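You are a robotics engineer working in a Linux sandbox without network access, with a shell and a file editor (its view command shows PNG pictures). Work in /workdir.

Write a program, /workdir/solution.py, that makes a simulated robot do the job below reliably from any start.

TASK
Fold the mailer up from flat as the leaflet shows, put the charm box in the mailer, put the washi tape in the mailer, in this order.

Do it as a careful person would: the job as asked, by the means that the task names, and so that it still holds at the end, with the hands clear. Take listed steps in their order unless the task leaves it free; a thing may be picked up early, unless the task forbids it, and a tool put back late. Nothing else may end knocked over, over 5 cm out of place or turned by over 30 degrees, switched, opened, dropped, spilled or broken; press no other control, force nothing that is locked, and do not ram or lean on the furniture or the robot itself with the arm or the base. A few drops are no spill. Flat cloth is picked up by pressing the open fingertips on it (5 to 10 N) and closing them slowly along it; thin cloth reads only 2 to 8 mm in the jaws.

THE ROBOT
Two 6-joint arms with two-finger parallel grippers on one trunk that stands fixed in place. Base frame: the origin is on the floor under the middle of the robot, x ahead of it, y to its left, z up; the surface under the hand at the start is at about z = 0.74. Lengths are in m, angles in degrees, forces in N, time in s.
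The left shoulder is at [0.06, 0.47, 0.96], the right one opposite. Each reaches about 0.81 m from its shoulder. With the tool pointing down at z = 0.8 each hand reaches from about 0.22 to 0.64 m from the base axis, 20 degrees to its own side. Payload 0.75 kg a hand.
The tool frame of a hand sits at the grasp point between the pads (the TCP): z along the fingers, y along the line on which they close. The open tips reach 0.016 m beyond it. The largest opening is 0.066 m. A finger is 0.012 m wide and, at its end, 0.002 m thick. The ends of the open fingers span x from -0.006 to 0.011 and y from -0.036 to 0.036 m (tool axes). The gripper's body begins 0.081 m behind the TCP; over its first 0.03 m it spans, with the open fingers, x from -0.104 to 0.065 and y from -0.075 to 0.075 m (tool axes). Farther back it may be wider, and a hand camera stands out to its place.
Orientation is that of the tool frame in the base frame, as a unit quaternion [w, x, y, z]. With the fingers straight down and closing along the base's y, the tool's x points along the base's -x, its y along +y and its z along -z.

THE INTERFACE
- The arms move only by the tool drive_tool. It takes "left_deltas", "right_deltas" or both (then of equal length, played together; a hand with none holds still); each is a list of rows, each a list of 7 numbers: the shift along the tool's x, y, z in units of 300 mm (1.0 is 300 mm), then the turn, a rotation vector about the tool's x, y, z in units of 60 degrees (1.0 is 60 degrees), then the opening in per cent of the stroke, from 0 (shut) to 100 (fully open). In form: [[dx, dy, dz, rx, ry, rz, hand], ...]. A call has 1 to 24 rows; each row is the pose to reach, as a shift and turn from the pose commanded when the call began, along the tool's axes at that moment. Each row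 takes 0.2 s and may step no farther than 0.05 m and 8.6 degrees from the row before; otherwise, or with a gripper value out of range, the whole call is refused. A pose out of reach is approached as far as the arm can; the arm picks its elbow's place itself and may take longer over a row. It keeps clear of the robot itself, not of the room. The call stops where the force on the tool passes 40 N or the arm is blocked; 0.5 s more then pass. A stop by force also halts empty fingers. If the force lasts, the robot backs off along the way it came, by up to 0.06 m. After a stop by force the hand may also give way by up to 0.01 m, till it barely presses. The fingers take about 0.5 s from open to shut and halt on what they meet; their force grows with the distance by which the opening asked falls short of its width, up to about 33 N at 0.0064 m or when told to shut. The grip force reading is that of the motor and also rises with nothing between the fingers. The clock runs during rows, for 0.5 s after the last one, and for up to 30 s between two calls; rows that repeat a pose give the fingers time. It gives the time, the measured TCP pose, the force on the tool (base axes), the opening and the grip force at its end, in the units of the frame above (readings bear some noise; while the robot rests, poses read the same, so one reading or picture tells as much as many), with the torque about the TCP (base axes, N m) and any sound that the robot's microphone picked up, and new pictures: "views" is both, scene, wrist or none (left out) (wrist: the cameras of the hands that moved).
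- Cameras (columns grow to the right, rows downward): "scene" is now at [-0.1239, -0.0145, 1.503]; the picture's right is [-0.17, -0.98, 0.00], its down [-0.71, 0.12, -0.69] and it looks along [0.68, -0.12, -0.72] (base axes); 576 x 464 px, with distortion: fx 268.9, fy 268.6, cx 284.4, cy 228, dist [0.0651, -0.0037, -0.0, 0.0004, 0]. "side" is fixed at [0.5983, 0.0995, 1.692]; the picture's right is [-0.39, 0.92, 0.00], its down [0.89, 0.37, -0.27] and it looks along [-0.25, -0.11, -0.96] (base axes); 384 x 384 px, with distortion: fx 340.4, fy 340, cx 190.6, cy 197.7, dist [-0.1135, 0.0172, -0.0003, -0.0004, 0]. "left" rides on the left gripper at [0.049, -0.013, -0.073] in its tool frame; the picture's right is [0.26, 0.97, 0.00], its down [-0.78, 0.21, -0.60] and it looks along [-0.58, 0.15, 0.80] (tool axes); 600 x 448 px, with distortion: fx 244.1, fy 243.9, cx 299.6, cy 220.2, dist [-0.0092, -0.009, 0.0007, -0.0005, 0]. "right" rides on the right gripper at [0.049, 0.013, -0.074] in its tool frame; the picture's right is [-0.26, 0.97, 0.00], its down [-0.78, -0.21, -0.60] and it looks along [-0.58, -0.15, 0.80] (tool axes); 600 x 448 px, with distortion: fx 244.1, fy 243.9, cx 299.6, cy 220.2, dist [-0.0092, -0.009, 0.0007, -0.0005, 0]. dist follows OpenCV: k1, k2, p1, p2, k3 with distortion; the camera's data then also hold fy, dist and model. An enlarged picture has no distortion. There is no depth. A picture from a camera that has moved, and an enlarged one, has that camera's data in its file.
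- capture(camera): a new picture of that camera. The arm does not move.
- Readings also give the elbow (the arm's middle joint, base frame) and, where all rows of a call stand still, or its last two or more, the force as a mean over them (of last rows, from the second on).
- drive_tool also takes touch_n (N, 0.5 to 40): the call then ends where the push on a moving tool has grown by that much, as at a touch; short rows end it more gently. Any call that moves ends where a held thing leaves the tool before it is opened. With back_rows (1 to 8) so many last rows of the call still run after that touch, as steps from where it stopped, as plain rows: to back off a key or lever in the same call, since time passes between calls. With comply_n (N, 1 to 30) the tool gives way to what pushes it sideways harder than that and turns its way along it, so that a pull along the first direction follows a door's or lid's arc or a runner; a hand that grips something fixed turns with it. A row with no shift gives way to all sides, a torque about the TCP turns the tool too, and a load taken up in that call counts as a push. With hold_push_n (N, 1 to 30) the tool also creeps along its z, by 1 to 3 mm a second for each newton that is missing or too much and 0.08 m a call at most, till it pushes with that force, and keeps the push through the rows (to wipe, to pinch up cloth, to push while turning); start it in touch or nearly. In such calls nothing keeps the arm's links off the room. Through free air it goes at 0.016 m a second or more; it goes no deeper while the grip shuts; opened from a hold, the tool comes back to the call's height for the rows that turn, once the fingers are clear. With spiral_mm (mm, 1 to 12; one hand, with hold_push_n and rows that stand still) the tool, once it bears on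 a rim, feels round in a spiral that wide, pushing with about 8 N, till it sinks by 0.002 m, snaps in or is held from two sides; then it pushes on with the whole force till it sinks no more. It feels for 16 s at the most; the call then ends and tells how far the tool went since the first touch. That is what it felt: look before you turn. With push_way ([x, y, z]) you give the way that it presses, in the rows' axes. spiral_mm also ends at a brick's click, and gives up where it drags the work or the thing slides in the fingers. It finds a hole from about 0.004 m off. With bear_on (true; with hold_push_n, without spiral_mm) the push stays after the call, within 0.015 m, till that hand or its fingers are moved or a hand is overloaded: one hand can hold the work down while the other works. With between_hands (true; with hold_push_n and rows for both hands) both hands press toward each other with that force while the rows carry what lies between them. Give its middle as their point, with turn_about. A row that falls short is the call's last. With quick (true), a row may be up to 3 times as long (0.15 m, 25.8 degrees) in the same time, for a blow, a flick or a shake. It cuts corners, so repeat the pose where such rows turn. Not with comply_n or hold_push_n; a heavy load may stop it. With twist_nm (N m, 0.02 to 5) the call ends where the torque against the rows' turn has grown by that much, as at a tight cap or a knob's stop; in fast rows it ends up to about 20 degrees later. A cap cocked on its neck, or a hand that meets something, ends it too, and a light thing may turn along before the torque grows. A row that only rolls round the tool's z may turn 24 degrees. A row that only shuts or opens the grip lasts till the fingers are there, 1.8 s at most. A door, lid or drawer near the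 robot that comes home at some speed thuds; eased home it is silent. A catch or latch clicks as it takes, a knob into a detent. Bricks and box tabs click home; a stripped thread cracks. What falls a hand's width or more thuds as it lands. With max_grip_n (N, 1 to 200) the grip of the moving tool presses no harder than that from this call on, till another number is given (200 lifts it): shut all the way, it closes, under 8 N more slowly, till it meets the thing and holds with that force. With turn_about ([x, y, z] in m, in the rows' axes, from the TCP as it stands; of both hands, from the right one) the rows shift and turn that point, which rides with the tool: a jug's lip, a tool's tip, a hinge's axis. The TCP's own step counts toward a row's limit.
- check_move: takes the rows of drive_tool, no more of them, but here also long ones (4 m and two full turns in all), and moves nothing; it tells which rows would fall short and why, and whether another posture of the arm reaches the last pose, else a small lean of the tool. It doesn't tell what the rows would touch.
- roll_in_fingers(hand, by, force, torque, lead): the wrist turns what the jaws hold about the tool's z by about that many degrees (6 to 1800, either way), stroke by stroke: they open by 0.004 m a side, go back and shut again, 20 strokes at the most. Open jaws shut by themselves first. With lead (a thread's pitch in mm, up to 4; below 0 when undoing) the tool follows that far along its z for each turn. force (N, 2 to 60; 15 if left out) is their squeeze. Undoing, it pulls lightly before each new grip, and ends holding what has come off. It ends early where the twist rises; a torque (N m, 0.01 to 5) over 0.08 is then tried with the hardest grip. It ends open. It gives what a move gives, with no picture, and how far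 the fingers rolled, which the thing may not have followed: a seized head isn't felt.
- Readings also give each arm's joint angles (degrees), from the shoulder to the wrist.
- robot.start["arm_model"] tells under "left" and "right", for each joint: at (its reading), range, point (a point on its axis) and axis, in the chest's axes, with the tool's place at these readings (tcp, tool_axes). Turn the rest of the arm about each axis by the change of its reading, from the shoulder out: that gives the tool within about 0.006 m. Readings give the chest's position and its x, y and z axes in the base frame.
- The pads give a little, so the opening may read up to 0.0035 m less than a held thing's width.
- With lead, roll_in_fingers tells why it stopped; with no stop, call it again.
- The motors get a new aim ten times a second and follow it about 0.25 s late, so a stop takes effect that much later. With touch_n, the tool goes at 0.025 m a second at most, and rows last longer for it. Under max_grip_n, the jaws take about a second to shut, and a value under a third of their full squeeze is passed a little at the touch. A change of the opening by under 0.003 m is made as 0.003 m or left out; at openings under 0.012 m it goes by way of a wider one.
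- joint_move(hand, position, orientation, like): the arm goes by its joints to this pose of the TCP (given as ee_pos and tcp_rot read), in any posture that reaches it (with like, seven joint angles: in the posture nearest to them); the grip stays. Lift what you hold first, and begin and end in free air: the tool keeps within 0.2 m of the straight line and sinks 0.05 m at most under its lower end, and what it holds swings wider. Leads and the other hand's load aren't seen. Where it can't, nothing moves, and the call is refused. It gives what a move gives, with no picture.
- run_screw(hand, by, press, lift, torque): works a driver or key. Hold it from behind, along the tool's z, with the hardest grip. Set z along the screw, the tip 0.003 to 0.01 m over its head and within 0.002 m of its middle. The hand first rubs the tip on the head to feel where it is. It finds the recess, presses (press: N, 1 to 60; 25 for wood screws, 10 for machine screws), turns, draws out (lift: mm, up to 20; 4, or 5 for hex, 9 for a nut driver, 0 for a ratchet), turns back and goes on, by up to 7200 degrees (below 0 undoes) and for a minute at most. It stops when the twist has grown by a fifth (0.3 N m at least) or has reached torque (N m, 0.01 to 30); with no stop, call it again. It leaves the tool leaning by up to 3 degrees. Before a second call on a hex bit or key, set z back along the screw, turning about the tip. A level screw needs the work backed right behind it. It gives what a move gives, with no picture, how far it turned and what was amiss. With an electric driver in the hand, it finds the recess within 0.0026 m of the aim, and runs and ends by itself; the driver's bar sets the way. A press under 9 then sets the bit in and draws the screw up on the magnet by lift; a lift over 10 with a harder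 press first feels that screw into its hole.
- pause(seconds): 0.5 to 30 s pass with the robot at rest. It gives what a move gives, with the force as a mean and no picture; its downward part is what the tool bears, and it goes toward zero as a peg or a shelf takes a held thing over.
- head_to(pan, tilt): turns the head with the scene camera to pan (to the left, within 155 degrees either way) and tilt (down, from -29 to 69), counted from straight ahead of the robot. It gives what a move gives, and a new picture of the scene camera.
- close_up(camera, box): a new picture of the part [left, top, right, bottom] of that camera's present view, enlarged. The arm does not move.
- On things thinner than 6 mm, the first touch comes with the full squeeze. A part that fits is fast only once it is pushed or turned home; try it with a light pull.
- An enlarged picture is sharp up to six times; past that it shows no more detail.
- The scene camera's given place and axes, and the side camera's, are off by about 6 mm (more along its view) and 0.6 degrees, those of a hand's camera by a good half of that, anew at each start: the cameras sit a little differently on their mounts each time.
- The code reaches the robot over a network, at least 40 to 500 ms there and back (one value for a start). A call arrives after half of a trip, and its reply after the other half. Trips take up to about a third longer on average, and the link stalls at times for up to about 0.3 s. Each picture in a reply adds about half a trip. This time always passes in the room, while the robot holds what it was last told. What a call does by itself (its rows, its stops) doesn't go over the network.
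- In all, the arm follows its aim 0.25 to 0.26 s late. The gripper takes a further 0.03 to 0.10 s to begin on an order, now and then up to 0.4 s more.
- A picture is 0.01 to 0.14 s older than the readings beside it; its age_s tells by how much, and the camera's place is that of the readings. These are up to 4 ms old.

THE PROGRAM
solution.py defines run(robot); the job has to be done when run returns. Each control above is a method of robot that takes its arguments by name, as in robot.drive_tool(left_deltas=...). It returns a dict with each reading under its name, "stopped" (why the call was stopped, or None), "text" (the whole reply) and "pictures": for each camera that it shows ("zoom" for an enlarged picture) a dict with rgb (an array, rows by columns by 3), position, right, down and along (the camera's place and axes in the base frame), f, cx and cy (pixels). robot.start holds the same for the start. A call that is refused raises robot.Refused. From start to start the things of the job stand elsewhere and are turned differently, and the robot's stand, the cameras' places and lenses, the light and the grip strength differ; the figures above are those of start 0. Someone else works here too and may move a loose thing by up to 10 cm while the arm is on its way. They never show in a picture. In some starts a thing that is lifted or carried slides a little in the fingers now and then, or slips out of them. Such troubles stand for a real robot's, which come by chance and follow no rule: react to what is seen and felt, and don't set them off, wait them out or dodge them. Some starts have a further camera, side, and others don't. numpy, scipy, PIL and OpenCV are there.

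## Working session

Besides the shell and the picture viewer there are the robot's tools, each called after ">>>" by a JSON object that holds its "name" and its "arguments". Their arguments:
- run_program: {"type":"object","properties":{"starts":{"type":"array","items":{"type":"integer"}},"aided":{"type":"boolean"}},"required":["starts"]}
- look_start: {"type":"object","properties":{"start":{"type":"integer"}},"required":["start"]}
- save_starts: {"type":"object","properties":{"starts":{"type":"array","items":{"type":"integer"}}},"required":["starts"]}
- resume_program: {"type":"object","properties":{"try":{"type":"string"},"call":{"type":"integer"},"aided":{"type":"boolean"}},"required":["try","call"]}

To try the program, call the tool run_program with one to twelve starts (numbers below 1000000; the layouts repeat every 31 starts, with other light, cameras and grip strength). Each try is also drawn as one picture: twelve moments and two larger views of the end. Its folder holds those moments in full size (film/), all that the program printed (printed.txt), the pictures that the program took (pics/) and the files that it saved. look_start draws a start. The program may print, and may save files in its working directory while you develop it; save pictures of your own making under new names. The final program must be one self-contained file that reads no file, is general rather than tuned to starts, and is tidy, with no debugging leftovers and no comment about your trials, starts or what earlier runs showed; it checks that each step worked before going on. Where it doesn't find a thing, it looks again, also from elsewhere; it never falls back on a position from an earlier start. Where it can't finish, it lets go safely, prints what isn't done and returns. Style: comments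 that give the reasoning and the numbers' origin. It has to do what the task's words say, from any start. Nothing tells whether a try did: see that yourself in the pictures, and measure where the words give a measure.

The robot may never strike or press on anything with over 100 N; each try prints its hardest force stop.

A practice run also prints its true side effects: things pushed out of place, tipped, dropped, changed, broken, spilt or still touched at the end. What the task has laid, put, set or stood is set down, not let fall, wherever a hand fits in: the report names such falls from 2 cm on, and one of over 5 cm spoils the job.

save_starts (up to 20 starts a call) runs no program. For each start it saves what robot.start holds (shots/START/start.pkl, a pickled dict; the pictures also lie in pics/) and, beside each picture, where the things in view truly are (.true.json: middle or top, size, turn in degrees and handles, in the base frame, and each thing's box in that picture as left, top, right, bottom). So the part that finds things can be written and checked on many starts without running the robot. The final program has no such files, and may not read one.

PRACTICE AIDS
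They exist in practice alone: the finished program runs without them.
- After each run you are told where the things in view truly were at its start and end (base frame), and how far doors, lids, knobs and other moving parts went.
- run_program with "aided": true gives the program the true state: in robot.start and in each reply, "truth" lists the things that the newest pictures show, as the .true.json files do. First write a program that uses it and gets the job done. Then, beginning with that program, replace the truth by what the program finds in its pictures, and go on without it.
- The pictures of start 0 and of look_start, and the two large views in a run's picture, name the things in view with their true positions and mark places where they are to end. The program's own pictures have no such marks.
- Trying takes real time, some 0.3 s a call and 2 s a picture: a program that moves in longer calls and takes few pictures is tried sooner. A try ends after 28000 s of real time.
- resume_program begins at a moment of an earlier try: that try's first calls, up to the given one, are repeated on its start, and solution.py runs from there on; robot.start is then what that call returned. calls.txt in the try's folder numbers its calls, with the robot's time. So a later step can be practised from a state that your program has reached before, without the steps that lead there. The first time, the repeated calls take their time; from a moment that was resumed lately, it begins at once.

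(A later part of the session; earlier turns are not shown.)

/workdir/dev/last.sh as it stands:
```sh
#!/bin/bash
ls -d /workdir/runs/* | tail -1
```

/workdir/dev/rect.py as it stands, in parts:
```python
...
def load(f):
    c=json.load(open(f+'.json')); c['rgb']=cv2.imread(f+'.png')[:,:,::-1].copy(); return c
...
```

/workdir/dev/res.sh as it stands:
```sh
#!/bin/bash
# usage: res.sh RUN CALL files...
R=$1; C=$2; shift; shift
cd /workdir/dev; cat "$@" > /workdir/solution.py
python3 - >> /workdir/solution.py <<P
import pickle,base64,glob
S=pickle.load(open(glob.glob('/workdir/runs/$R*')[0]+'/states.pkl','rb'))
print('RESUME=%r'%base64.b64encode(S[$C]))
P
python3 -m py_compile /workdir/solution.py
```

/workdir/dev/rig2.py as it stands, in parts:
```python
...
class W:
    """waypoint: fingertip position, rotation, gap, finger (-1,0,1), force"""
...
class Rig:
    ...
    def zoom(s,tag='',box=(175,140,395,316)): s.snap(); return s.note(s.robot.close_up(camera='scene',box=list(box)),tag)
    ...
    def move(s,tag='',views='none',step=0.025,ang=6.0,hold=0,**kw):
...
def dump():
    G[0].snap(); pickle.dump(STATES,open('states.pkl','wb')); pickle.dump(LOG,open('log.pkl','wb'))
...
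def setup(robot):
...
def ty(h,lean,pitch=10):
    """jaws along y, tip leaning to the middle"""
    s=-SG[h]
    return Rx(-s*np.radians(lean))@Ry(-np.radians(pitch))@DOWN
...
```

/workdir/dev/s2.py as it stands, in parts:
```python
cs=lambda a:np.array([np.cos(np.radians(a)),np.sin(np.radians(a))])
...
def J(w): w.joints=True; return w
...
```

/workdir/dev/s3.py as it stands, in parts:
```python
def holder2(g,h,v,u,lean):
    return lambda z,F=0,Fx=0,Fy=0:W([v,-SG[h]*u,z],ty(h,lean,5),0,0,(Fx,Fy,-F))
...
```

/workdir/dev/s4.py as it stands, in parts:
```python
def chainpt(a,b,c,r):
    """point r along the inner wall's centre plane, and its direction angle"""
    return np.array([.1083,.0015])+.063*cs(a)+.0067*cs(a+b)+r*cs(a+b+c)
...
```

```bash
cd /workdir; cat $(dev/last.sh)/log.txt | grep  '^#\(15\|16\|17\|58\|59\|60\|145\|146\|148\|171\|172\|174\|176\|157\|159\|161\) ' | cut -c1-150; python3 - <<'E'
import pickle,glob
L=pickle.load(open('/workdir/runs/037_start2/log.pkl','rb'))
import cv2,numpy as np
ims=[]
for i,(tag,cmd,r) in enumerate(L):
    if i in (18,164,175): ims.append(r['pictures']['zoom']['rgb'][...,::-1])
cv2.imwrite('/tmp/m.png',np.hstack(ims))
E
```

```text
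#15 down l t=28.6 tip=[ 92 174  -1] err=[-1  0 -1] rot=0.3 F=[0.6, 0.0, 3.9] gap=33.8/0 q1=42 q4=43 
#15 down r t=28.6 tip=[ 95 -49   2] err=[ 2  1 -1] rot=2.3 F=[1.1, 2.2, 17.6] gap=0.0/23 q1=57 q4=41 
#16 push l t=30.3 tip=[ 93 164   0] err=[ 0 -1  0] rot=1.7 F=[-7.3, 11.9, 4.7] gap=35.3/4 q1=43 q4=43 
#16 push r t=30.3 tip=[ 95 -50   2] err=[ 2  0 -1] rot=2.5 F=[3.7, -0.5, 17.8] gap=0.0/24 q1=56 q4=41 
#17 lift l t=34.4 tip=[ 92 147  41] err=[-1 -1 -1] rot=0.6 F=[-0.6, 0.5, -4.5] gap=33.8/0 q1=39 q4=48 
#17 lift r t=34.4 tip=[ 95 -50   2] err=[ 2  0 -1] rot=2.5 F=[-1.1, -1.5, 16.5] gap=0.0/23 q1=56 q4=41 
#58 down l t=109.2 tip=[-97 176  -1] err=[-4  2 -1] rot=0.4 F=[-3.7, 3.5, 9.9] gap=33.8/0 q1=31 q4=34 
#58 down r t=109.2 tip=[-93 -49   2] err=[ 0  1 -1] rot=1.1 F=[-3.1, -3.0, 18.0] gap=0.0/22 q1=37 q4=14 
#59 push l t=110.9 tip=[-92 170  -1] err=[ 1  5 -1] rot=1.6 F=[-4.6, 16.4, 9.0] gap=35.7/6 q1=31 q4=34 
#59 push r t=110.9 tip=[-93 -49   2] err=[ 0  1 -1] rot=1.0 F=[-3.7, -7.9, 20.1] gap=0.0/23 q1=37 q4=14 
#60 lift l t=115.0 tip=[-91 152  43] err=[2 4 1] rot=0.5 F=[-1.3, 4.8, -1.6] gap=34.6/1 q1=26 q4=39 
#60 lift r t=115.0 tip=[-93 -49   2] err=[ 0  1 -1] rot=1.2 F=[-4.0, -8.8, 22.4] gap=0.0/22 q1=37 q4=14 
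#145 above l t=276.0 tip=[  0 245  -1] err=[ 0  0 -1] rot=0.4 F=[-1.5, 0.9, 6.7] gap=33.8/0 q1=39 q4=46 
#146 push l t=277.7 tip=[  1 237  -1] err=[ 1  1 -1] rot=1.4 F=[-6.5, 9.2, 4.9] gap=35.0/3 q1=39 q4=47 
#146 push r t=277.7 tip=[ -1 -45   2] err=[-1  0 -1] rot=0.2 F=[2.5, -0.6, 18.4] gap=0.0/22 q1=50 q4=44 
#148 lift l t=280.9 tip=[  0 223  32] err=[ 0 -9  3] rot=1.8 F=[0.9, 2.4, -2.8] gap=34.2/1 q1=35 q4=50 
#148 lift r t=280.9 tip=[ -1 -45   2] err=[-1  0 -1] rot=0.4 F=[2.5, -0.5, 19.8] gap=0.0/22 q1=50 q4=44 
#157 roll l t=298.6 tip=[ 1 64 68] err=[1 0 1] rot=0.5 F=[-5.9, 4.2, 3.4] gap=53.2/0 q1=41 q4=55 
#159 roll l t=301.1 tip=[ 1 74 39] err=[ 1 -4  5] rot=0.9 F=[-6.1, 4.6, 3.3] gap=35.7/1 q1=47 q4=63 
#161 roll l t=303.0 tip=[ 1 84 32] err=[ 1 -6  5] rot=0.7 F=[-5.7, 4.1, 3.9] gap=24.3/2 q1=49 q4=67 
#171 above r t=320.0 tip=[  -1 -246    0] err=[-1 -1  0] rot=0.3 F=[-3.5, -3.9, 9.7] gap=33.8/0 q1=32 q4=32 
#172 push l t=321.7 tip=[-1 44  2] err=[-1 -1 -1] rot=0.4 F=[3.0, 1.3, 21.3] gap=0.0/23 q1=51 q4=51 
#172 push r t=321.7 tip=[   3 -238    0] err=[ 3 -2  0] rot=1.4 F=[-6.6, -9.7, 8.8] gap=35.0/2 q1=33 q4=32 
#174 lift l t=325.0 tip=[-1 44  2] err=[-1 -1 -1] rot=0.2 F=[2.1, 0.7, 21.6] gap=0.0/23 q1=51 q4=50 
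#174 lift r t=325.0 tip=[   3 -234   29] err=[ 3 -2  0] rot=1.7 F=[-1.3, -6.6, -2.5] gap=35.0/2 q1=29 q4=35 
#176 lift l t=329.3 tip=[-1 44  2] err=[-1 -1 -1] rot=0.5 F=[2.6, -2.4, 19.3] gap=0.0/22 q1=51 q4=51 
#176 lift r t=329.3 tip=[  -1 -177   91] err=[-1  2 -1] rot=0.3 F=[-5.0, -3.6, 1.3] gap=33.8/0 q1=26 q4=43 
```

View /tmp/m.png

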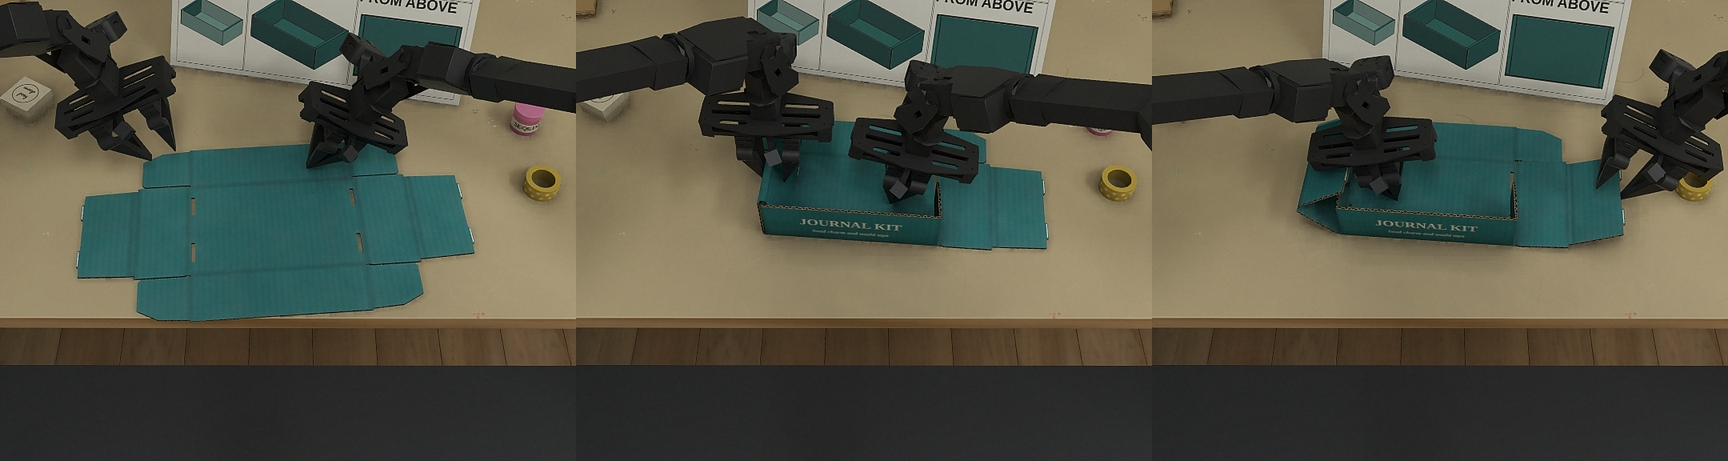

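```bash
cd /workdir/dev; cat > e28.py <<'E'
def run(robot):
    g=setup(robot); h='left'; o='right'; s=1; H=holder2(g,o,0,.045,14)
    def P(a,psi,r,lean,gap,T=0):
        d=a+psi; n=cs(d-90); u,z=chainpt(a,min(psi*.85,97),psi-min(psi*.85,97),r)+.0015*n
        return W([0,s*u,z],ty(h,lean,0),gap,-s,(0,-s*T*n[0],-T*n[1]))
    try:
        g.move('roll',**{h:[P(90,100,.049,18,.06,1)]},step=.012); g.zoom()
        g.move('hup',**{o:[H(.003),H(.09),J(W([0,-s*.2,.13],ty(o,20,0)))]},step=.03); g.zoom()
        for p,lean,gap in ((120,10,.054),(140,0,.043),(155,-6,.032)):
            g.move('roll',**{h:[P(90,p,.05,lean,gap)]},step=.012,hold=1); g.zoom()
        K=lambda z,gap,cg,lean,u=.105:W([0,s*u,z],ty(h,lean,0),gap,0,cgap=cg)
        g.move('pinch',**{h:[K(.017,.01,0,-6,.099)]},step=.01,hold=2); g.zoom()
        g.move('pinch',**{h:[K(.017,.01,0,0,.103)]},step=.01,hold=2); g.zoom()
        g.move('pinch',**{h:[K(.017,.01,0,4)]},step=.01,hold=2); g.zoom()
        g.move('pinch',**{h:[K(.014,.01,0,-4)]},step=.01,hold=2); g.zoom()
        g.move('open',**{h:[K(.016,.012,.013,0)]},hold=2); g.zoom()
        g.move('open',**{h:[K(.016,.03,.03,0),K(.016,.04,.04,0),K(.1,.04,.04,0)]},step=.03); g.zoom()
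    finally: dump()
E
./res.sh 037 158 kin.py rig2.py s2.py s3.py s4.py e28.py
```

```text
(no output)
```

>>> {"name": "resume_program", "arguments": {"try": "037_start2", "call": 158, "aided": true}}

```text
start 2: the program ran to its end; ended at 325 s after 22 calls; force stops 0; side effects: none; picture: runs/038_start2/film.png
truly, at the start (base frame, m): mailer middle [0.482, -0.019, 0.741], turned -91.0 degrees; charm box middle [0.616, 0.357, 0.753], turned 58.0 degrees; mailer inside top [0.486, -0.019, 0.743], turned -91.0 degrees; washi tape middle [0.471, -0.331, 0.75], turned 118.0 degrees; mailer right front ear middle [0.382, -0.151, 0.741], turned to 0.0 degrees (shut 90.0, open 0.0); mailer right outer wall middle [0.479, -0.159, 0.741], turned to 0.0 degrees (shut 90.0, open 0.0); mailer right wall top middle [0.478, -0.193, 0.741], turned to 0.0 degrees (shut 90.0, open 0.0); mailer front wall middle [0.384, -0.016, 0.741], turned to 0.0 degrees (shut 90.0, open 0.0); mailer right inner wall middle [0.477, -0.228, 0.741], turned to 0.0 degrees (shut 90.0, open 0.0); mailer right back ear middle [0.576, -0.156, 0.741], turned to 0.0 degrees (shut 90.0, open 0.0); sequin pot middle [0.58, -0.33, 0.759], turned -90.0 degrees; mailer left front ear middle [0.389, 0.119, 0.741], turned to 0.0 degrees (shut 90.0, open 0.0); mailer back wall middle [0.581, -0.021, 0.741], turned to 0.0 degrees (shut 90.0, open 0.0)
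truly, at the end (base frame, m): mailer middle [0.458, 0.005, 0.741], turned -94.0 degrees; charm box middle [0.616, 0.357, 0.753], turned 58.0 degrees; mailer inside top [0.462, 0.005, 0.743], turned -94.0 degrees; washi tape middle [0.471, -0.331, 0.75], turned 118.0 degrees; mailer left wall top middle [0.465, 0.11, 0.805], turned to 75.1 degrees (shut 90.0, open 0.0); mailer left inner wall middle [0.465, 0.106, 0.775], turned to 104.1 degrees (shut 90.0, open 0.0); mailer left outer wall middle [0.465, 0.113, 0.773], turned to 89.7 degrees (shut 90.0, open 0.0); mailer left front ear middle [0.426, 0.112, 0.774], turned to 89.6 degrees (shut 90.0, open 0.0); mailer right inner wall middle [0.445, -0.204, 0.742], turned to -0.1 degrees (shut 90.0, open 0.0); mailer right wall top middle [0.447, -0.17, 0.742], turned to 0.1 degrees (shut 90.0, open 0.0); mailer front wall middle [0.389, 0.009, 0.773], turned to 85.2 degrees (shut 90.0, open 0.0); mailer right front ear middle [0.412, -0.096, 0.774], turned to 92.6 degrees (shut 90.0, open 0.0); mailer left back ear middle [0.564, 0.133, 0.742], turned to 1.3 degrees (shut 90.0, open 0.0); mailer right outer wall middle [0.449, -0.135, 0.742], turned to 0.1 degrees (shut 90.0, open 0.0); mailer back wall middle [0.556, -0.001, 0.742], turned to 0.0 degrees (shut 90.0, open 0.0); mailer right back ear middle [0.546, -0.136, 0.742], turned to 0.6 degrees (shut 90.0, open 0.0)
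truly, parts that move: mailer right front ear turns from 90 (shut) to 0 (open) degrees: 0 at the start, -40.8 to 172 on the way, 92.6 at the end; mailer right outer wall turns from 90 (shut) to 0 (open) degrees: 0 at the start, 0 to 0.9 on the way, 0.1 at the end; mailer right wall top turns from 90 (shut) to 0 (open) degrees: 0 at the start, 0 to 0.2 on the way, 0.1 at the end; mailer front wall turns from 90 (shut) to 0 (open) degrees: 0 at the start, 0 to 150.9 on the way, 85.2 at the end; mailer right inner wall turns from 90 (shut) to 0 (open) degrees: 0 at the start, -0.1 to 0 on the way, -0.1 at the end; mailer right back ear turns from 90 (shut) to 0 (open) degrees: 0 at the start, 0 to 0.8 on the way, 0.6 at the end; mailer left front ear turns from 90 (shut) to 0 (open) degrees: 0 at the start, -41 to 172 on the way, 89.6 at the end; mailer back wall turns from 90 (shut) to 0 (open) degrees: 0 at the start, 0 to 1.3 on the way, 0 at the end
```

```bash
cd /workdir; cat $(dev/last.sh)/log.txt | cut -c1-150
```

```text
#159 roll l t=300.6 tip=[ 2 56 59] err=[2 3 1] rot=0.3 F=[-5.7, 5.8, 4.1] gap=60.4/0 q1=44 q4=56 
   #160  truth [0.455, 0.005, 0.741] -95.0 0 FW=83 LFE=97 LIW=17 LOW=91 LWT=81 RFE=94
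#161 hup r t=304.6 tip=[  -1 -200  127] err=[-1  0 -3] rot=0.2 F=[5.8, 3.1, -1.8] gap=0.0/22 q1=20 q4=49 
   #162  truth [0.455, 0.005, 0.741] -95.0 0 FW=84 LFE=97 LIW=17 LOW=91 LWT=82 RFE=94
#163 roll l t=306.6 tip=[ 3 56 44] err=[ 3 -1  4] rot=0.7 F=[-5.6, 5.8, 3.6] gap=54.3/1 q1=47 q4=61 
   #164  truth [0.455, 0.006, 0.741] -94.0 0 FW=84 LFE=95 LIW=32 LOW=91 LWT=84 RFE=94
#165 roll l t=309.3 tip=[ 1 66 30] err=[ 1 -3  3] rot=0.7 F=[-3.1, 2.9, 2.3] gap=41.8/2 q1=52 q4=70 
   #166  truth [0.455, 0.004, 0.741] -94.0 0 FW=86 LFE=90 LIW=41 LOW=88 LWT=96 RFE=93
#167 roll l t=311.1 tip=[ 2 76 23] err=[ 2 -3  4] rot=0.4 F=[-6.5, 6.6, 3.0] gap=31.9/1 q1=55 q4=76 
   #168  truth [0.455, 0.003, 0.741] -94.0 0 FW=86 LFE=90 LIW=54 LOW=89 LWT=98 RFE=93
#169 pinch l t=313.2 tip=[ 2 94 24] err=[ 2 -5  7] rot=1.1 F=[7.6, -7.5, 1.7] gap=8.7/29 q1=55 q4=75 
   #170  truth [0.456, -0.005, 0.741] -94.0 0 FW=85 LFE=90 LIW=111 LOW=90 LWT=69 RFE=93 ROW=1
#171 pinch l t=315.3 tip=[ 1 97 23] err=[ 1 -6  6] rot=1.0 F=[6.4, -7.5, 1.7] gap=8.4/29 q1=51 q4=67 
   #172  truth [0.455, -0.001, 0.743] -94.0 1 FW=85 LBE=1 LFE=90 LIW=112 LOW=90 LWT=68 RFE=93
#173 pinch l t=317.4 tip=[  1 100  23] err=[ 1 -5  6] rot=1.0 F=[6.1, -6.7, 1.3] gap=8.4/29 q1=49 q4=63 
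   #174  truth [0.454, 0.0, 0.75] -94.0 4 FW=85 LBE=4 LFE=90 LIW=112 LOW=90 LWT=68 RFE=93
#175 pinch l t=319.7 tip=[  3 103  23] err=[ 3 -2  9] rot=0.9 F=[-7.5, 6.7, 8.1] gap=8.4/29 q1=52 q4=72 
   #176  truth [0.458, 0.004, 0.741] -94.0 0 FW=85 LBE=1 LFE=90 LIW=108 LOW=90 LWT=72 RFE=93
#177 open l t=321.7 tip=[ -1 104  15] err=[-1 -1 -1] rot=0.3 F=[7.7, -6.9, -2.4] gap=12.5/0 q1=51 q4=67 
   #178  truth [0.458, 0.005, 0.741] -94.0 0 FW=85 LBE=1 LFE=90 LIW=104 LOW=90 LWT=75 RFE=93
#179 open l t=324.4 tip=[ -1 104  98] err=[-1 -1 -2] rot=0.2 F=[-0.8, 0.4, -3.1] gap=39.5/0 q1=44 q4=77 
   #180  truth [0.458, 0.005, 0.741] -94.0 0 FW=85 LBE=1 LFE=90 LIW=104 LOW=90 LWT=75 RFE=93
```

```bash
cd /workdir; ls; ls dev; ls runs | tail -5; wc -l dev/*.py; cat dev/mk.sh dev/res.sh dev/last.sh 2>/dev/null; cat mk.sh res.sh 2>/dev/null
```

```text
__pycache__
dev
pics
runs
shots
show.py
solution.py
start0
cal1.pkl
cal1.py
cal2.py
cal3.py
cal4.py
d1.py
dims.py
dry.py
e1.py
e10.py
e11.py
e12.py
e13.py
e14.py
e15.py
e16.py
e17.py
e18.py
e19.py
e2.py
e20.py
e21.py
e22.py
e23.py
e24.py
e25.py
e26.py
e27.py
e28.py
e3.py
e4.py
e5.py
e6.py
e7.py
e8.py
e9.py
kin.py
kj.py
kj2.py
last.sh
lay.py
lib0.py
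mk.sh
mont.py
pnp.py
reach.py
rect.py
res.sh
rig0.py
rig1.py
rig2.py
s1.py
s2.py
s3.py
s4.py
034_start2
035_start2
036_start2
037_start2
038_start2
   25 dev/cal1.py
   25 dev/cal2.py
   32 dev/cal3.py
   26 dev/cal4.py
    7 dev/d1.py
   15 dev/dims.py
   36 dev/dry.py
   21 dev/e1.py
   25 dev/e10.py
   31 dev/e11.py
   23 dev/e12.py
   32 dev/e13.py
   26 dev/e14.py
   32 dev/e15.py
   10 dev/e16.py
   18 dev/e17.py
   18 dev/e18.py
   12 dev/e19.py
   24 dev/e2.py
   18 dev/e20.py
   21 dev/e21.py
   12 dev/e22.py
   11 dev/e23.py
    5 dev/e24.py
   10 dev/e25.py
   10 dev/e26.py
   24 dev/e27.py
   18 dev/e28.py
   10 dev/e3.py
   23 dev/e4.py
   26 dev/e5.py
   39 dev/e6.py
   42 dev/e7.py
   56 dev/e8.py
   45 dev/e9.py
   42 dev/kin.py
   38 dev/kj.py
   26 dev/kj2.py
   16 dev/lay.py
   62 dev/lib0.py
   12 dev/mont.py
   49 dev/pnp.py
   16 dev/reach.py
   19 dev/rect.py
   56 dev/rig0.py
  123 dev/rig1.py
  162 dev/rig2.py
   49 dev/s1.py
   67 dev/s2.py
   16 dev/s3.py
   27 dev/s4.py
 1588 total
#!/bin/bash
cd /workdir/dev; cat "$@" > /workdir/solution.py; python3 -m py_compile /workdir/solution.py
#!/bin/bash
# usage: res.sh RUN CALL files...
R=$1; C=$2; shift; shift
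cd /workdir/dev; cat "$@" > /workdir/solution.py
python3 - >> /workdir/solution.py <<P
import pickle,base64,glob
S=pickle.load(open(glob.glob('/workdir/runs/$R*')[0]+'/states.pkl','rb'))
print('RESUME=%r'%base64.b64encode(S[$C]))
P
python3 -m py_compile /workdir/solution.py
#!/bin/bash
ls -d /workdir/runs/* | tail -1
```

```bash
cd /workdir/dev; cat kin.py rig2.py
```

```text
import numpy as np, time, pickle, cv2
from scipy.spatial.transform import Rotation as Rot
np.set_printoptions(precision=4,suppress=True,linewidth=200)
def q2R(q): return Rot.from_quat([q[1],q[2],q[3],q[0]]).as_matrix()
def R2q(R):
    x,y,z,w=Rot.from_matrix(R).as_quat(); return [float(w),float(x),float(y),float(z)]
def rv(R): return cv2.Rodrigues(np.ascontiguousarray(R))[0].ravel()
def ex(v): return cv2.Rodrigues(np.asarray(v,float))[0]
def unit(v):
    v=np.asarray(v,float); return v/np.linalg.norm(v)
def frame(z,y):
    z=unit(z); y=np.asarray(y,float); y=unit(y-z*(y@z)); return np.column_stack([np.cross(y,z),y,z])
def Rz(a): c,s=np.cos(a),np.sin(a); return np.array([[c,-s,0],[s,c,0],[0,0,1]])
def Ry(a): c,s=np.cos(a),np.sin(a); return np.array([[c,0,s],[0,1,0],[-s,0,c]])
def Rx(a): c,s=np.cos(a),np.sin(a); return np.array([[1,0,0],[0,c,-s],[0,s,c]])
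DOWN=frame([0,0,-1],[0,1,0])
SG={'left':-1,'right':1}
L1,OFF,L2,L3=np.hypot(.06,.3),np.arctan2(.06,.3),.3,.1997
LO=np.radians([-175,-104,13,-175,-105,-175]); HI=np.radians([175,70,178,175,126,175])
def shoulder(h): return np.array([.06,-.47*SG[h],.96])
def chain(h,q):
    s=SG[h]; A=Rz(s*q[0]); B=A@Ry(q[1]); C=B@Ry(q[2]); D=C@Rz(s*q[3]); E=D@Ry(q[4]); F=E@Rz(s*q[5])
    o=shoulder(h); e=o+B@[.06,0,.3]; w=e+C[:,2]*L2; p=w+F[:,2]*L3
    return p,F,np.array([o,o,e,w,w,w]),np.array([s*A[:,2],B[:,1],C[:,1],s*D[:,2],E[:,1],s*F[:,2]])
def fk(h,q): return chain(h,q)[:2]
def jac(h,q):
    p,_,o,a=chain(h,q); return np.vstack([np.cross(a,p-o).T,a.T])
def ik(h,p,R,near=None):
    """returns q, margin (rad; <0 where out of range)"""
    s=SG[h]; d=p-L3*R[:,2]-shoulder(h); r=np.hypot(d[0],d[1]); D=np.linalg.norm(d)
    c=(D*D-L1*L1-L2*L2)/(2*L1*L2); bend=np.arccos(np.clip(c,-1,1))
    up=np.arctan2(r,d[2])-np.arctan2(L2*np.sin(bend),L1+L2*np.cos(bend))
    q=np.array([s*np.arctan2(d[1],d[0]),up-OFF,bend+OFF,0,0,0])
    W=(Rz(s*q[0])@Ry(q[1]+q[2])).T@R
    a=np.arctan2(W[1,2],W[0,2]); b=np.arccos(np.clip(W[2,2],-1,1)); g=np.arctan2(W[2,1],-W[2,0])
    wrap=lambda x:(x+np.pi)%(2*np.pi)-np.pi
    sols=[np.r_[q[:3],s*a,b,s*g],np.r_[q[:3],wrap(s*a+np.pi),-b,wrap(s*g+np.pi)]]
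    if near is None: q=sols[0]
    else:
        sols=[near+wrap(x-near) for x in sols]; q=min(sols,key=lambda x:np.abs(x-near).sum())
    return q,min((q-LO).min(),(HI-q).min(),1-c if c>1 else 9)
def jr(r,h): return np.radians(np.delete(r[h+'_joint angles'],2))
LOG=[]; TRACE=[]; STATES={}; RESUME=None; G=[]; TXT=open('log.txt','w')
def say(*a): print(*a,file=TXT,flush=True)
DZ={'left':np.array([0,0,.0045]),'right':np.array([0,0,.0008])}
TABLE=.74; TIP=.016; STROKE=.066
SAG=np.radians([0,.14,.16,.6,.5,0]); FRIC=np.radians([.22,.75,.52,.25,.2,.35]); KJ=np.array([100,220,200,15,35,12.])
def grav(h,q):
    p,F,o,a=chain(h,q); e,w=o[2],o[3]; t=np.zeros(6)
    for m,c,n in((0.8,(o[0]+e)/2,2),(0.9,(e+w)/2,3),(0.9,w+F[:,2]*.07,6)):
        t[:n]+=(np.cross(c-o[:n],[0,0,-9.81*m])*a[:n]).sum(1)
    return t
class Arm:
    def __init__(s,h,r):
        s.h=h; s.cgap=STROKE; s.off=np.zeros(6); s.dir=np.zeros(6); s.trim=np.zeros(6)
        s.read(r); s.cmd=(s.rp,s.rR); s.q=s.rq.copy(); s.gap=float(np.clip(r[h+'_finger_gap'],0,STROKE)); s.F=np.zeros(3)
    def read(s,r):
        h=s.h; s.rp=np.array(r[h+'_ee_pos'],float); s.rR=q2R(r[h+'_tcp_rot']); s.rq=ik(h,s.rp,s.rR,jr(r,h))[0]; s.rgap=r[h+'_finger_gap']; s.rF=r[h+'_force']
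    def true(s):
        p,R=fk(s.h,s.rq+s.off); return p-DZ[s.h],R
    def aim(s):
        p,R=fk(s.h,s.q); return p-DZ[s.h],R
    def row(s,p,R,F,lever=np.zeros(3)):
        q,m=ik(s.h,p+DZ[s.h],R,s.q)
        s.dir=np.clip(s.dir+(q-s.q)/np.radians(.15),-1,1); s.q=q
        c=q-s.off-SAG*grav(s.h,q)+FRIC*s.dir+s.trim+jac(s.h,q).T@np.r_[F,np.cross(R@lever,F)]/KJ
        TRACE.append((s.h,c,p,R))
        if m<0 or (c>HI).any() or (c<LO).any(): s.bad=np.round(np.degrees(c))
        return fk(s.h,np.clip(c,LO+.002,HI-.002))
class W:
    """waypoint: fingertip position, rotation, gap, finger (-1,0,1), force"""
    def __init__(s,tip,R,gap=0.,finger=0,F=(0,0,0),cgap=None,joints=False):
        s.joints=joints; s.cgap=gap if cgap is None else cgap; s.tip=np.array(tip,float); s.R=R; s.gap=gap; s.lever=np.array([0,finger*gap/2,TIP]); s.F=np.array(F,float)
class Rig:
    def __init__(s,robot):
        s.robot=robot; s.arm={h:Arm(h,robot.start) for h in SG}; s.n=0; s.c=np.zeros(3); s.M=np.eye(3); s.truth={}
        s.note(robot.start,'start'); s.n=0
    def note(s,r,tag=''):
        s.n+=1
        for h,a in s.arm.items():
            if h+'_ee_pos' in r: a.read(r)
        LOG.append((tag,{h:a.cmd for h,a in s.arm.items()},r))
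        if r.get('pictures') and 'truth' in r:
            T={t['name']:t for t in r['truth']}; s.truth=T
            o={''.join(w[0] for w in n.split()[1:]).upper():t['now'] for n,t in T.items() if 'now' in t}
            m=T.get('mailer',{})
            say(f"   #{s.n} {tag} truth",m.get('centre'),m.get('yaw'),m.get('tilt'),' '.join(f'{k}={v:.0f}' for k,v in sorted(o.items()) if abs(v)>.6))
        for l in r['text'].split('\n'):
            if 'sound' in l or 'click' in l or 'thud' in l: say('   ',l)
        return r
    def snap(s): STATES[s.n]=pickle.dumps(({h:a.__dict__ for h,a in s.arm.items()},s.n,s.c,s.M,s.truth))
    def zoom(s,tag='',box=(175,140,395,316)): s.snap(); return s.note(s.robot.close_up(camera='scene',box=list(box)),tag)
    def setM(s,x,y,yaw): s.c=np.array([x,y,TABLE]); s.M=Rz(yaw)
    def jm(s,h,p,R):
        s.snap(); a=s.arm[h]; r=s.robot.joint_move(hand=h,position=list(map(float,p)),orientation=R2q(R)); a.cmd=(np.array(p,float),R); s.note(r,'jm'); a.q=a.rq+a.off; a.dir[:]=0; a.F=np.zeros(3)
    def split(s,rows):
        out={h:[] for h in rows}; prev={h:s.arm[h].cmd for h in rows}
        for i in range(len(next(iter(rows.values())))):
            n=int(np.ceil(max(max(np.linalg.norm(rows[h][i][0]-prev[h][0])/.048,np.degrees(np.linalg.norm(rv(prev[h][1].T@rows[h][i][1])))/8.3,1) for h in rows)))
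            for h in rows:
                (p0,R0),(p,R,g)=prev[h],rows[h][i]
                out[h]+=[(p0+(p-p0)*k/n,R0@ex(rv(R0.T@R)*k/n),g) for k in range(1,n+1)]; prev[h]=(p,R)
        return out
    def move(s,tag='',views='none',step=0.025,ang=6.0,hold=0,**kw):
        s.snap(); paths={h:kw.pop(h) for h in SG if h in kw}
        nw=len(next(iter(paths.values()))); rows={h:[] for h in paths}
        for h in paths: s.arm[h].bad=None
        for i in range(nw):
            n=1; seg={}
            for h in paths:
                a=s.arm[h]; w=paths[h][i]; p0,R0=a.aim(); t0=p0+R0@w.lever; t1=s.c+s.M@w.tip; dr=rv(R0.T@s.M@w.R)
                seg[h]=(t0,t1,R0,dr,a.F,s.M@w.F,w)
                n=max(n,np.linalg.norm(t1-t0)/step,np.degrees(np.linalg.norm(dr))/ang,np.linalg.norm(s.M@w.F-a.F)/4)
            goal={}
            for h,(t0,t1,R0,dr,F0,F1,w) in seg.items():
                if w.joints:
                    a=s.arm[h]; R=s.M@w.R; goal[h]=(a.q.copy(),ik(h,t1-R@w.lever+DZ[h],R)[0]); n=max(n,np.degrees(np.abs(goal[h][1]-goal[h][0]).max())/7)
            n=int(np.ceil(n-1e-6))
            for h,(t0,t1,R0,dr,F0,F1,w) in seg.items():
                a=s.arm[h]
                for k in np.arange(1,n+1)/n:
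                    if h in goal:
                        p,R=fk(h,goal[h][0]+(goal[h][1]-goal[h][0])*k); rows[h].append((*a.row(p-DZ[h],R,F1),w.cgap)); continue
                    R=R0@ex(dr*k); rows[h].append((*a.row(t0+(t1-t0)*k-R@w.lever,R,F0+(F1-F0)*k,w.lever),w.cgap))
                a.F=F1; a.gap=w.gap; a.cgap=w.cgap
        for h in paths:
            rows[h]+=[rows[h][-1]]*hold
            if s.arm[h].bad is not None: say('UNREACHABLE',tag,h,s.arm[h].bad)
        rows=s.split(rows); N=len(next(iter(rows.values()))); b=0; tries=0
        while b<N:
            args={}
            for h in rows:
                p0,R0=s.arm[h].cmd
                args[h+'_deltas']=[[*map(float,R0.T@(p-p0)/0.3),*map(float,np.degrees(rv(R0.T@R))/60),float(np.clip(g/STROKE*100,0,100))] for p,R,g in rows[h][b:b+24]]
            r=s.robot.drive_tool(views=views if b+24>=N else 'none',**args,**kw)
            for h in rows: s.arm[h].cmd=rows[h][b:b+24][-1][:2]
            s.note(r,tag)
            extra=[l for l in r['text'].split('\n') if 'short' in l]
            if extra: say('   ',extra)
            if r['stopped'] or extra:
                old={h:s.arm[h].cmd for h in SG}
                for h in (SG if r['stopped'] else paths): a=s.arm[h]; a.cmd=fk(h,a.rq-SAG*grav(h,a.rq+a.off))
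                if r['stopped'] and 'held thing' in r['stopped'] and tries<4:
                    tries+=1; k=int(r['stopped'].split('row ')[1].split()[0]); say('   resumed after',r['stopped'][:30])
                    n=len(next(iter(rows.values())))-(b+k-1)
                    rows={h:rows[h][b+k-1:] if h in rows else [(*old[h],s.arm[h].cgap)]*n for h in SG}
                    rows=s.split(rows); N=len(rows['left']); b=0; continue
                for h in (SG if r['stopped'] else paths): a=s.arm[h]; a.q=a.rq+a.off; a.F=np.zeros(3)
                break
            b+=24
        for h in paths:
            a=s.arm[h]; w=paths[h][-1]; p,R=a.true(); t=s.M.T@(p+R@w.lever-s.c)
            say(f"#{s.n} {tag} {h[0]} t={r.get('t')} tip={np.round(t*1000).astype(int)} err={np.round((t-w.tip)*1000).astype(int)} rot={np.degrees(np.linalg.norm(rv(R.T@s.M@w.R))):.1f} F={a.rF} gap={a.rgap*1000:.1f}/{r[h+'_gripper_force']:.0f} q1={np.degrees(a.rq[1]):.0f} q4={np.degrees(a.rq[4]):.0f}",r['stopped'] or '')
        return r
def dump():
    G[0].snap(); pickle.dump(STATES,open('states.pkl','wb')); pickle.dump(LOG,open('log.pkl','wb'))
def tool(h,pitch,lean,roll=0):
    """pitch: tip towards +x; lean: tip towards the mailer's middle; roll about the tool's z; jaws close along x at roll 0"""
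    s=-SG[h]; p,l,r=np.radians([pitch,lean,roll])
    return Ry(-p)@Rx(-s*l)@Rz(s*r)@frame([0,0,-1],[s,0,0])
OFFS={'left':[2.1,-0.4,0.6,-3.6,-2.3,1.1],'right':[-0.9,0.5,-1.,1.6,1.9,-0.8]}
def setup(robot):
    if RESUME:
        import base64
        g=Rig.__new__(Rig); g.robot=robot; A,g.n,g.c,g.M,g.truth=pickle.loads(base64.b64decode(RESUME)); g.arm={}
        for h in A: g.arm[h]=Arm.__new__(Arm); g.arm[h].__dict__=A[h]
        G.append(g); return g
    g=Rig(robot); G.append(g)
    for h in SG: g.arm[h].off=np.radians(OFFS[h]); g.arm[h].q=g.arm[h].rq+g.arm[h].off
    return g
def pose_from_truth(g):
    A=[];B=[]
    for n,t in g.truth.items():
        if 'pivot' in t and n.endswith(('outer wall','k wall','t wall')):
            A.append(complex(.0665*(('back' in n)-('front' in n)),.1083*(('left' in n)-('right' in n)))); B.append(complex(*t['pivot'][:2]))
    A.append(0);B.append(complex(*g.truth['mailer']['centre'][:2]))
    A,B=np.array(A),np.array(B); w=np.sum((B-B.mean())*np.conj(A-A.mean())); w/=abs(w); c=B.mean()-w*A.mean()
    g.setM(c.real,c.imag,np.angle(w)); say('mailer',g.c,np.degrees(np.angle(w)))
def tipnow(g,h,w):
    p,R=g.arm[h].true(); return g.M.T@(p+R@w.lever-g.c)
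def drag(g,x,y,yaw):
    P=lambda z,F=0:{h:[W([0,-.15*SG[h],z],tool(h,10,20),F=(0,0,-F))] for h in SG}
    g.move('above',**P(.03))
    g.move('down',**P(.004),step=.008)
    g.move('press',**P(.004,4))
    g.setM(x,y,yaw)
    g.move('drag',**P(.004,4),step=.01)
    g.move('rel',**P(.004,0))
    g.move('up',**P(.04))
    g.zoom(); pose_from_truth(g)

def ty(h,lean,pitch=10):
    """jaws along y, tip leaning to the middle"""
    s=-SG[h]
    return Rx(-s*np.radians(lean))@Ry(-np.radians(pitch))@DOWN
def wz(g,h,tag,box=(150,150,450,400)):
    return g.note(g.robot.close_up(camera=h,box=list(box)),tag)
def look(g,tag=''):
    g.zoom(tag); pose_from_truth(g)
OTHER={'left':'right','right':'left'}

def away(g):
    g.move('away',**{k:[W([0,-SG[k]*.2,.14],tool(k,10,20))] for k in SG},step=.04)
    look(g)
```

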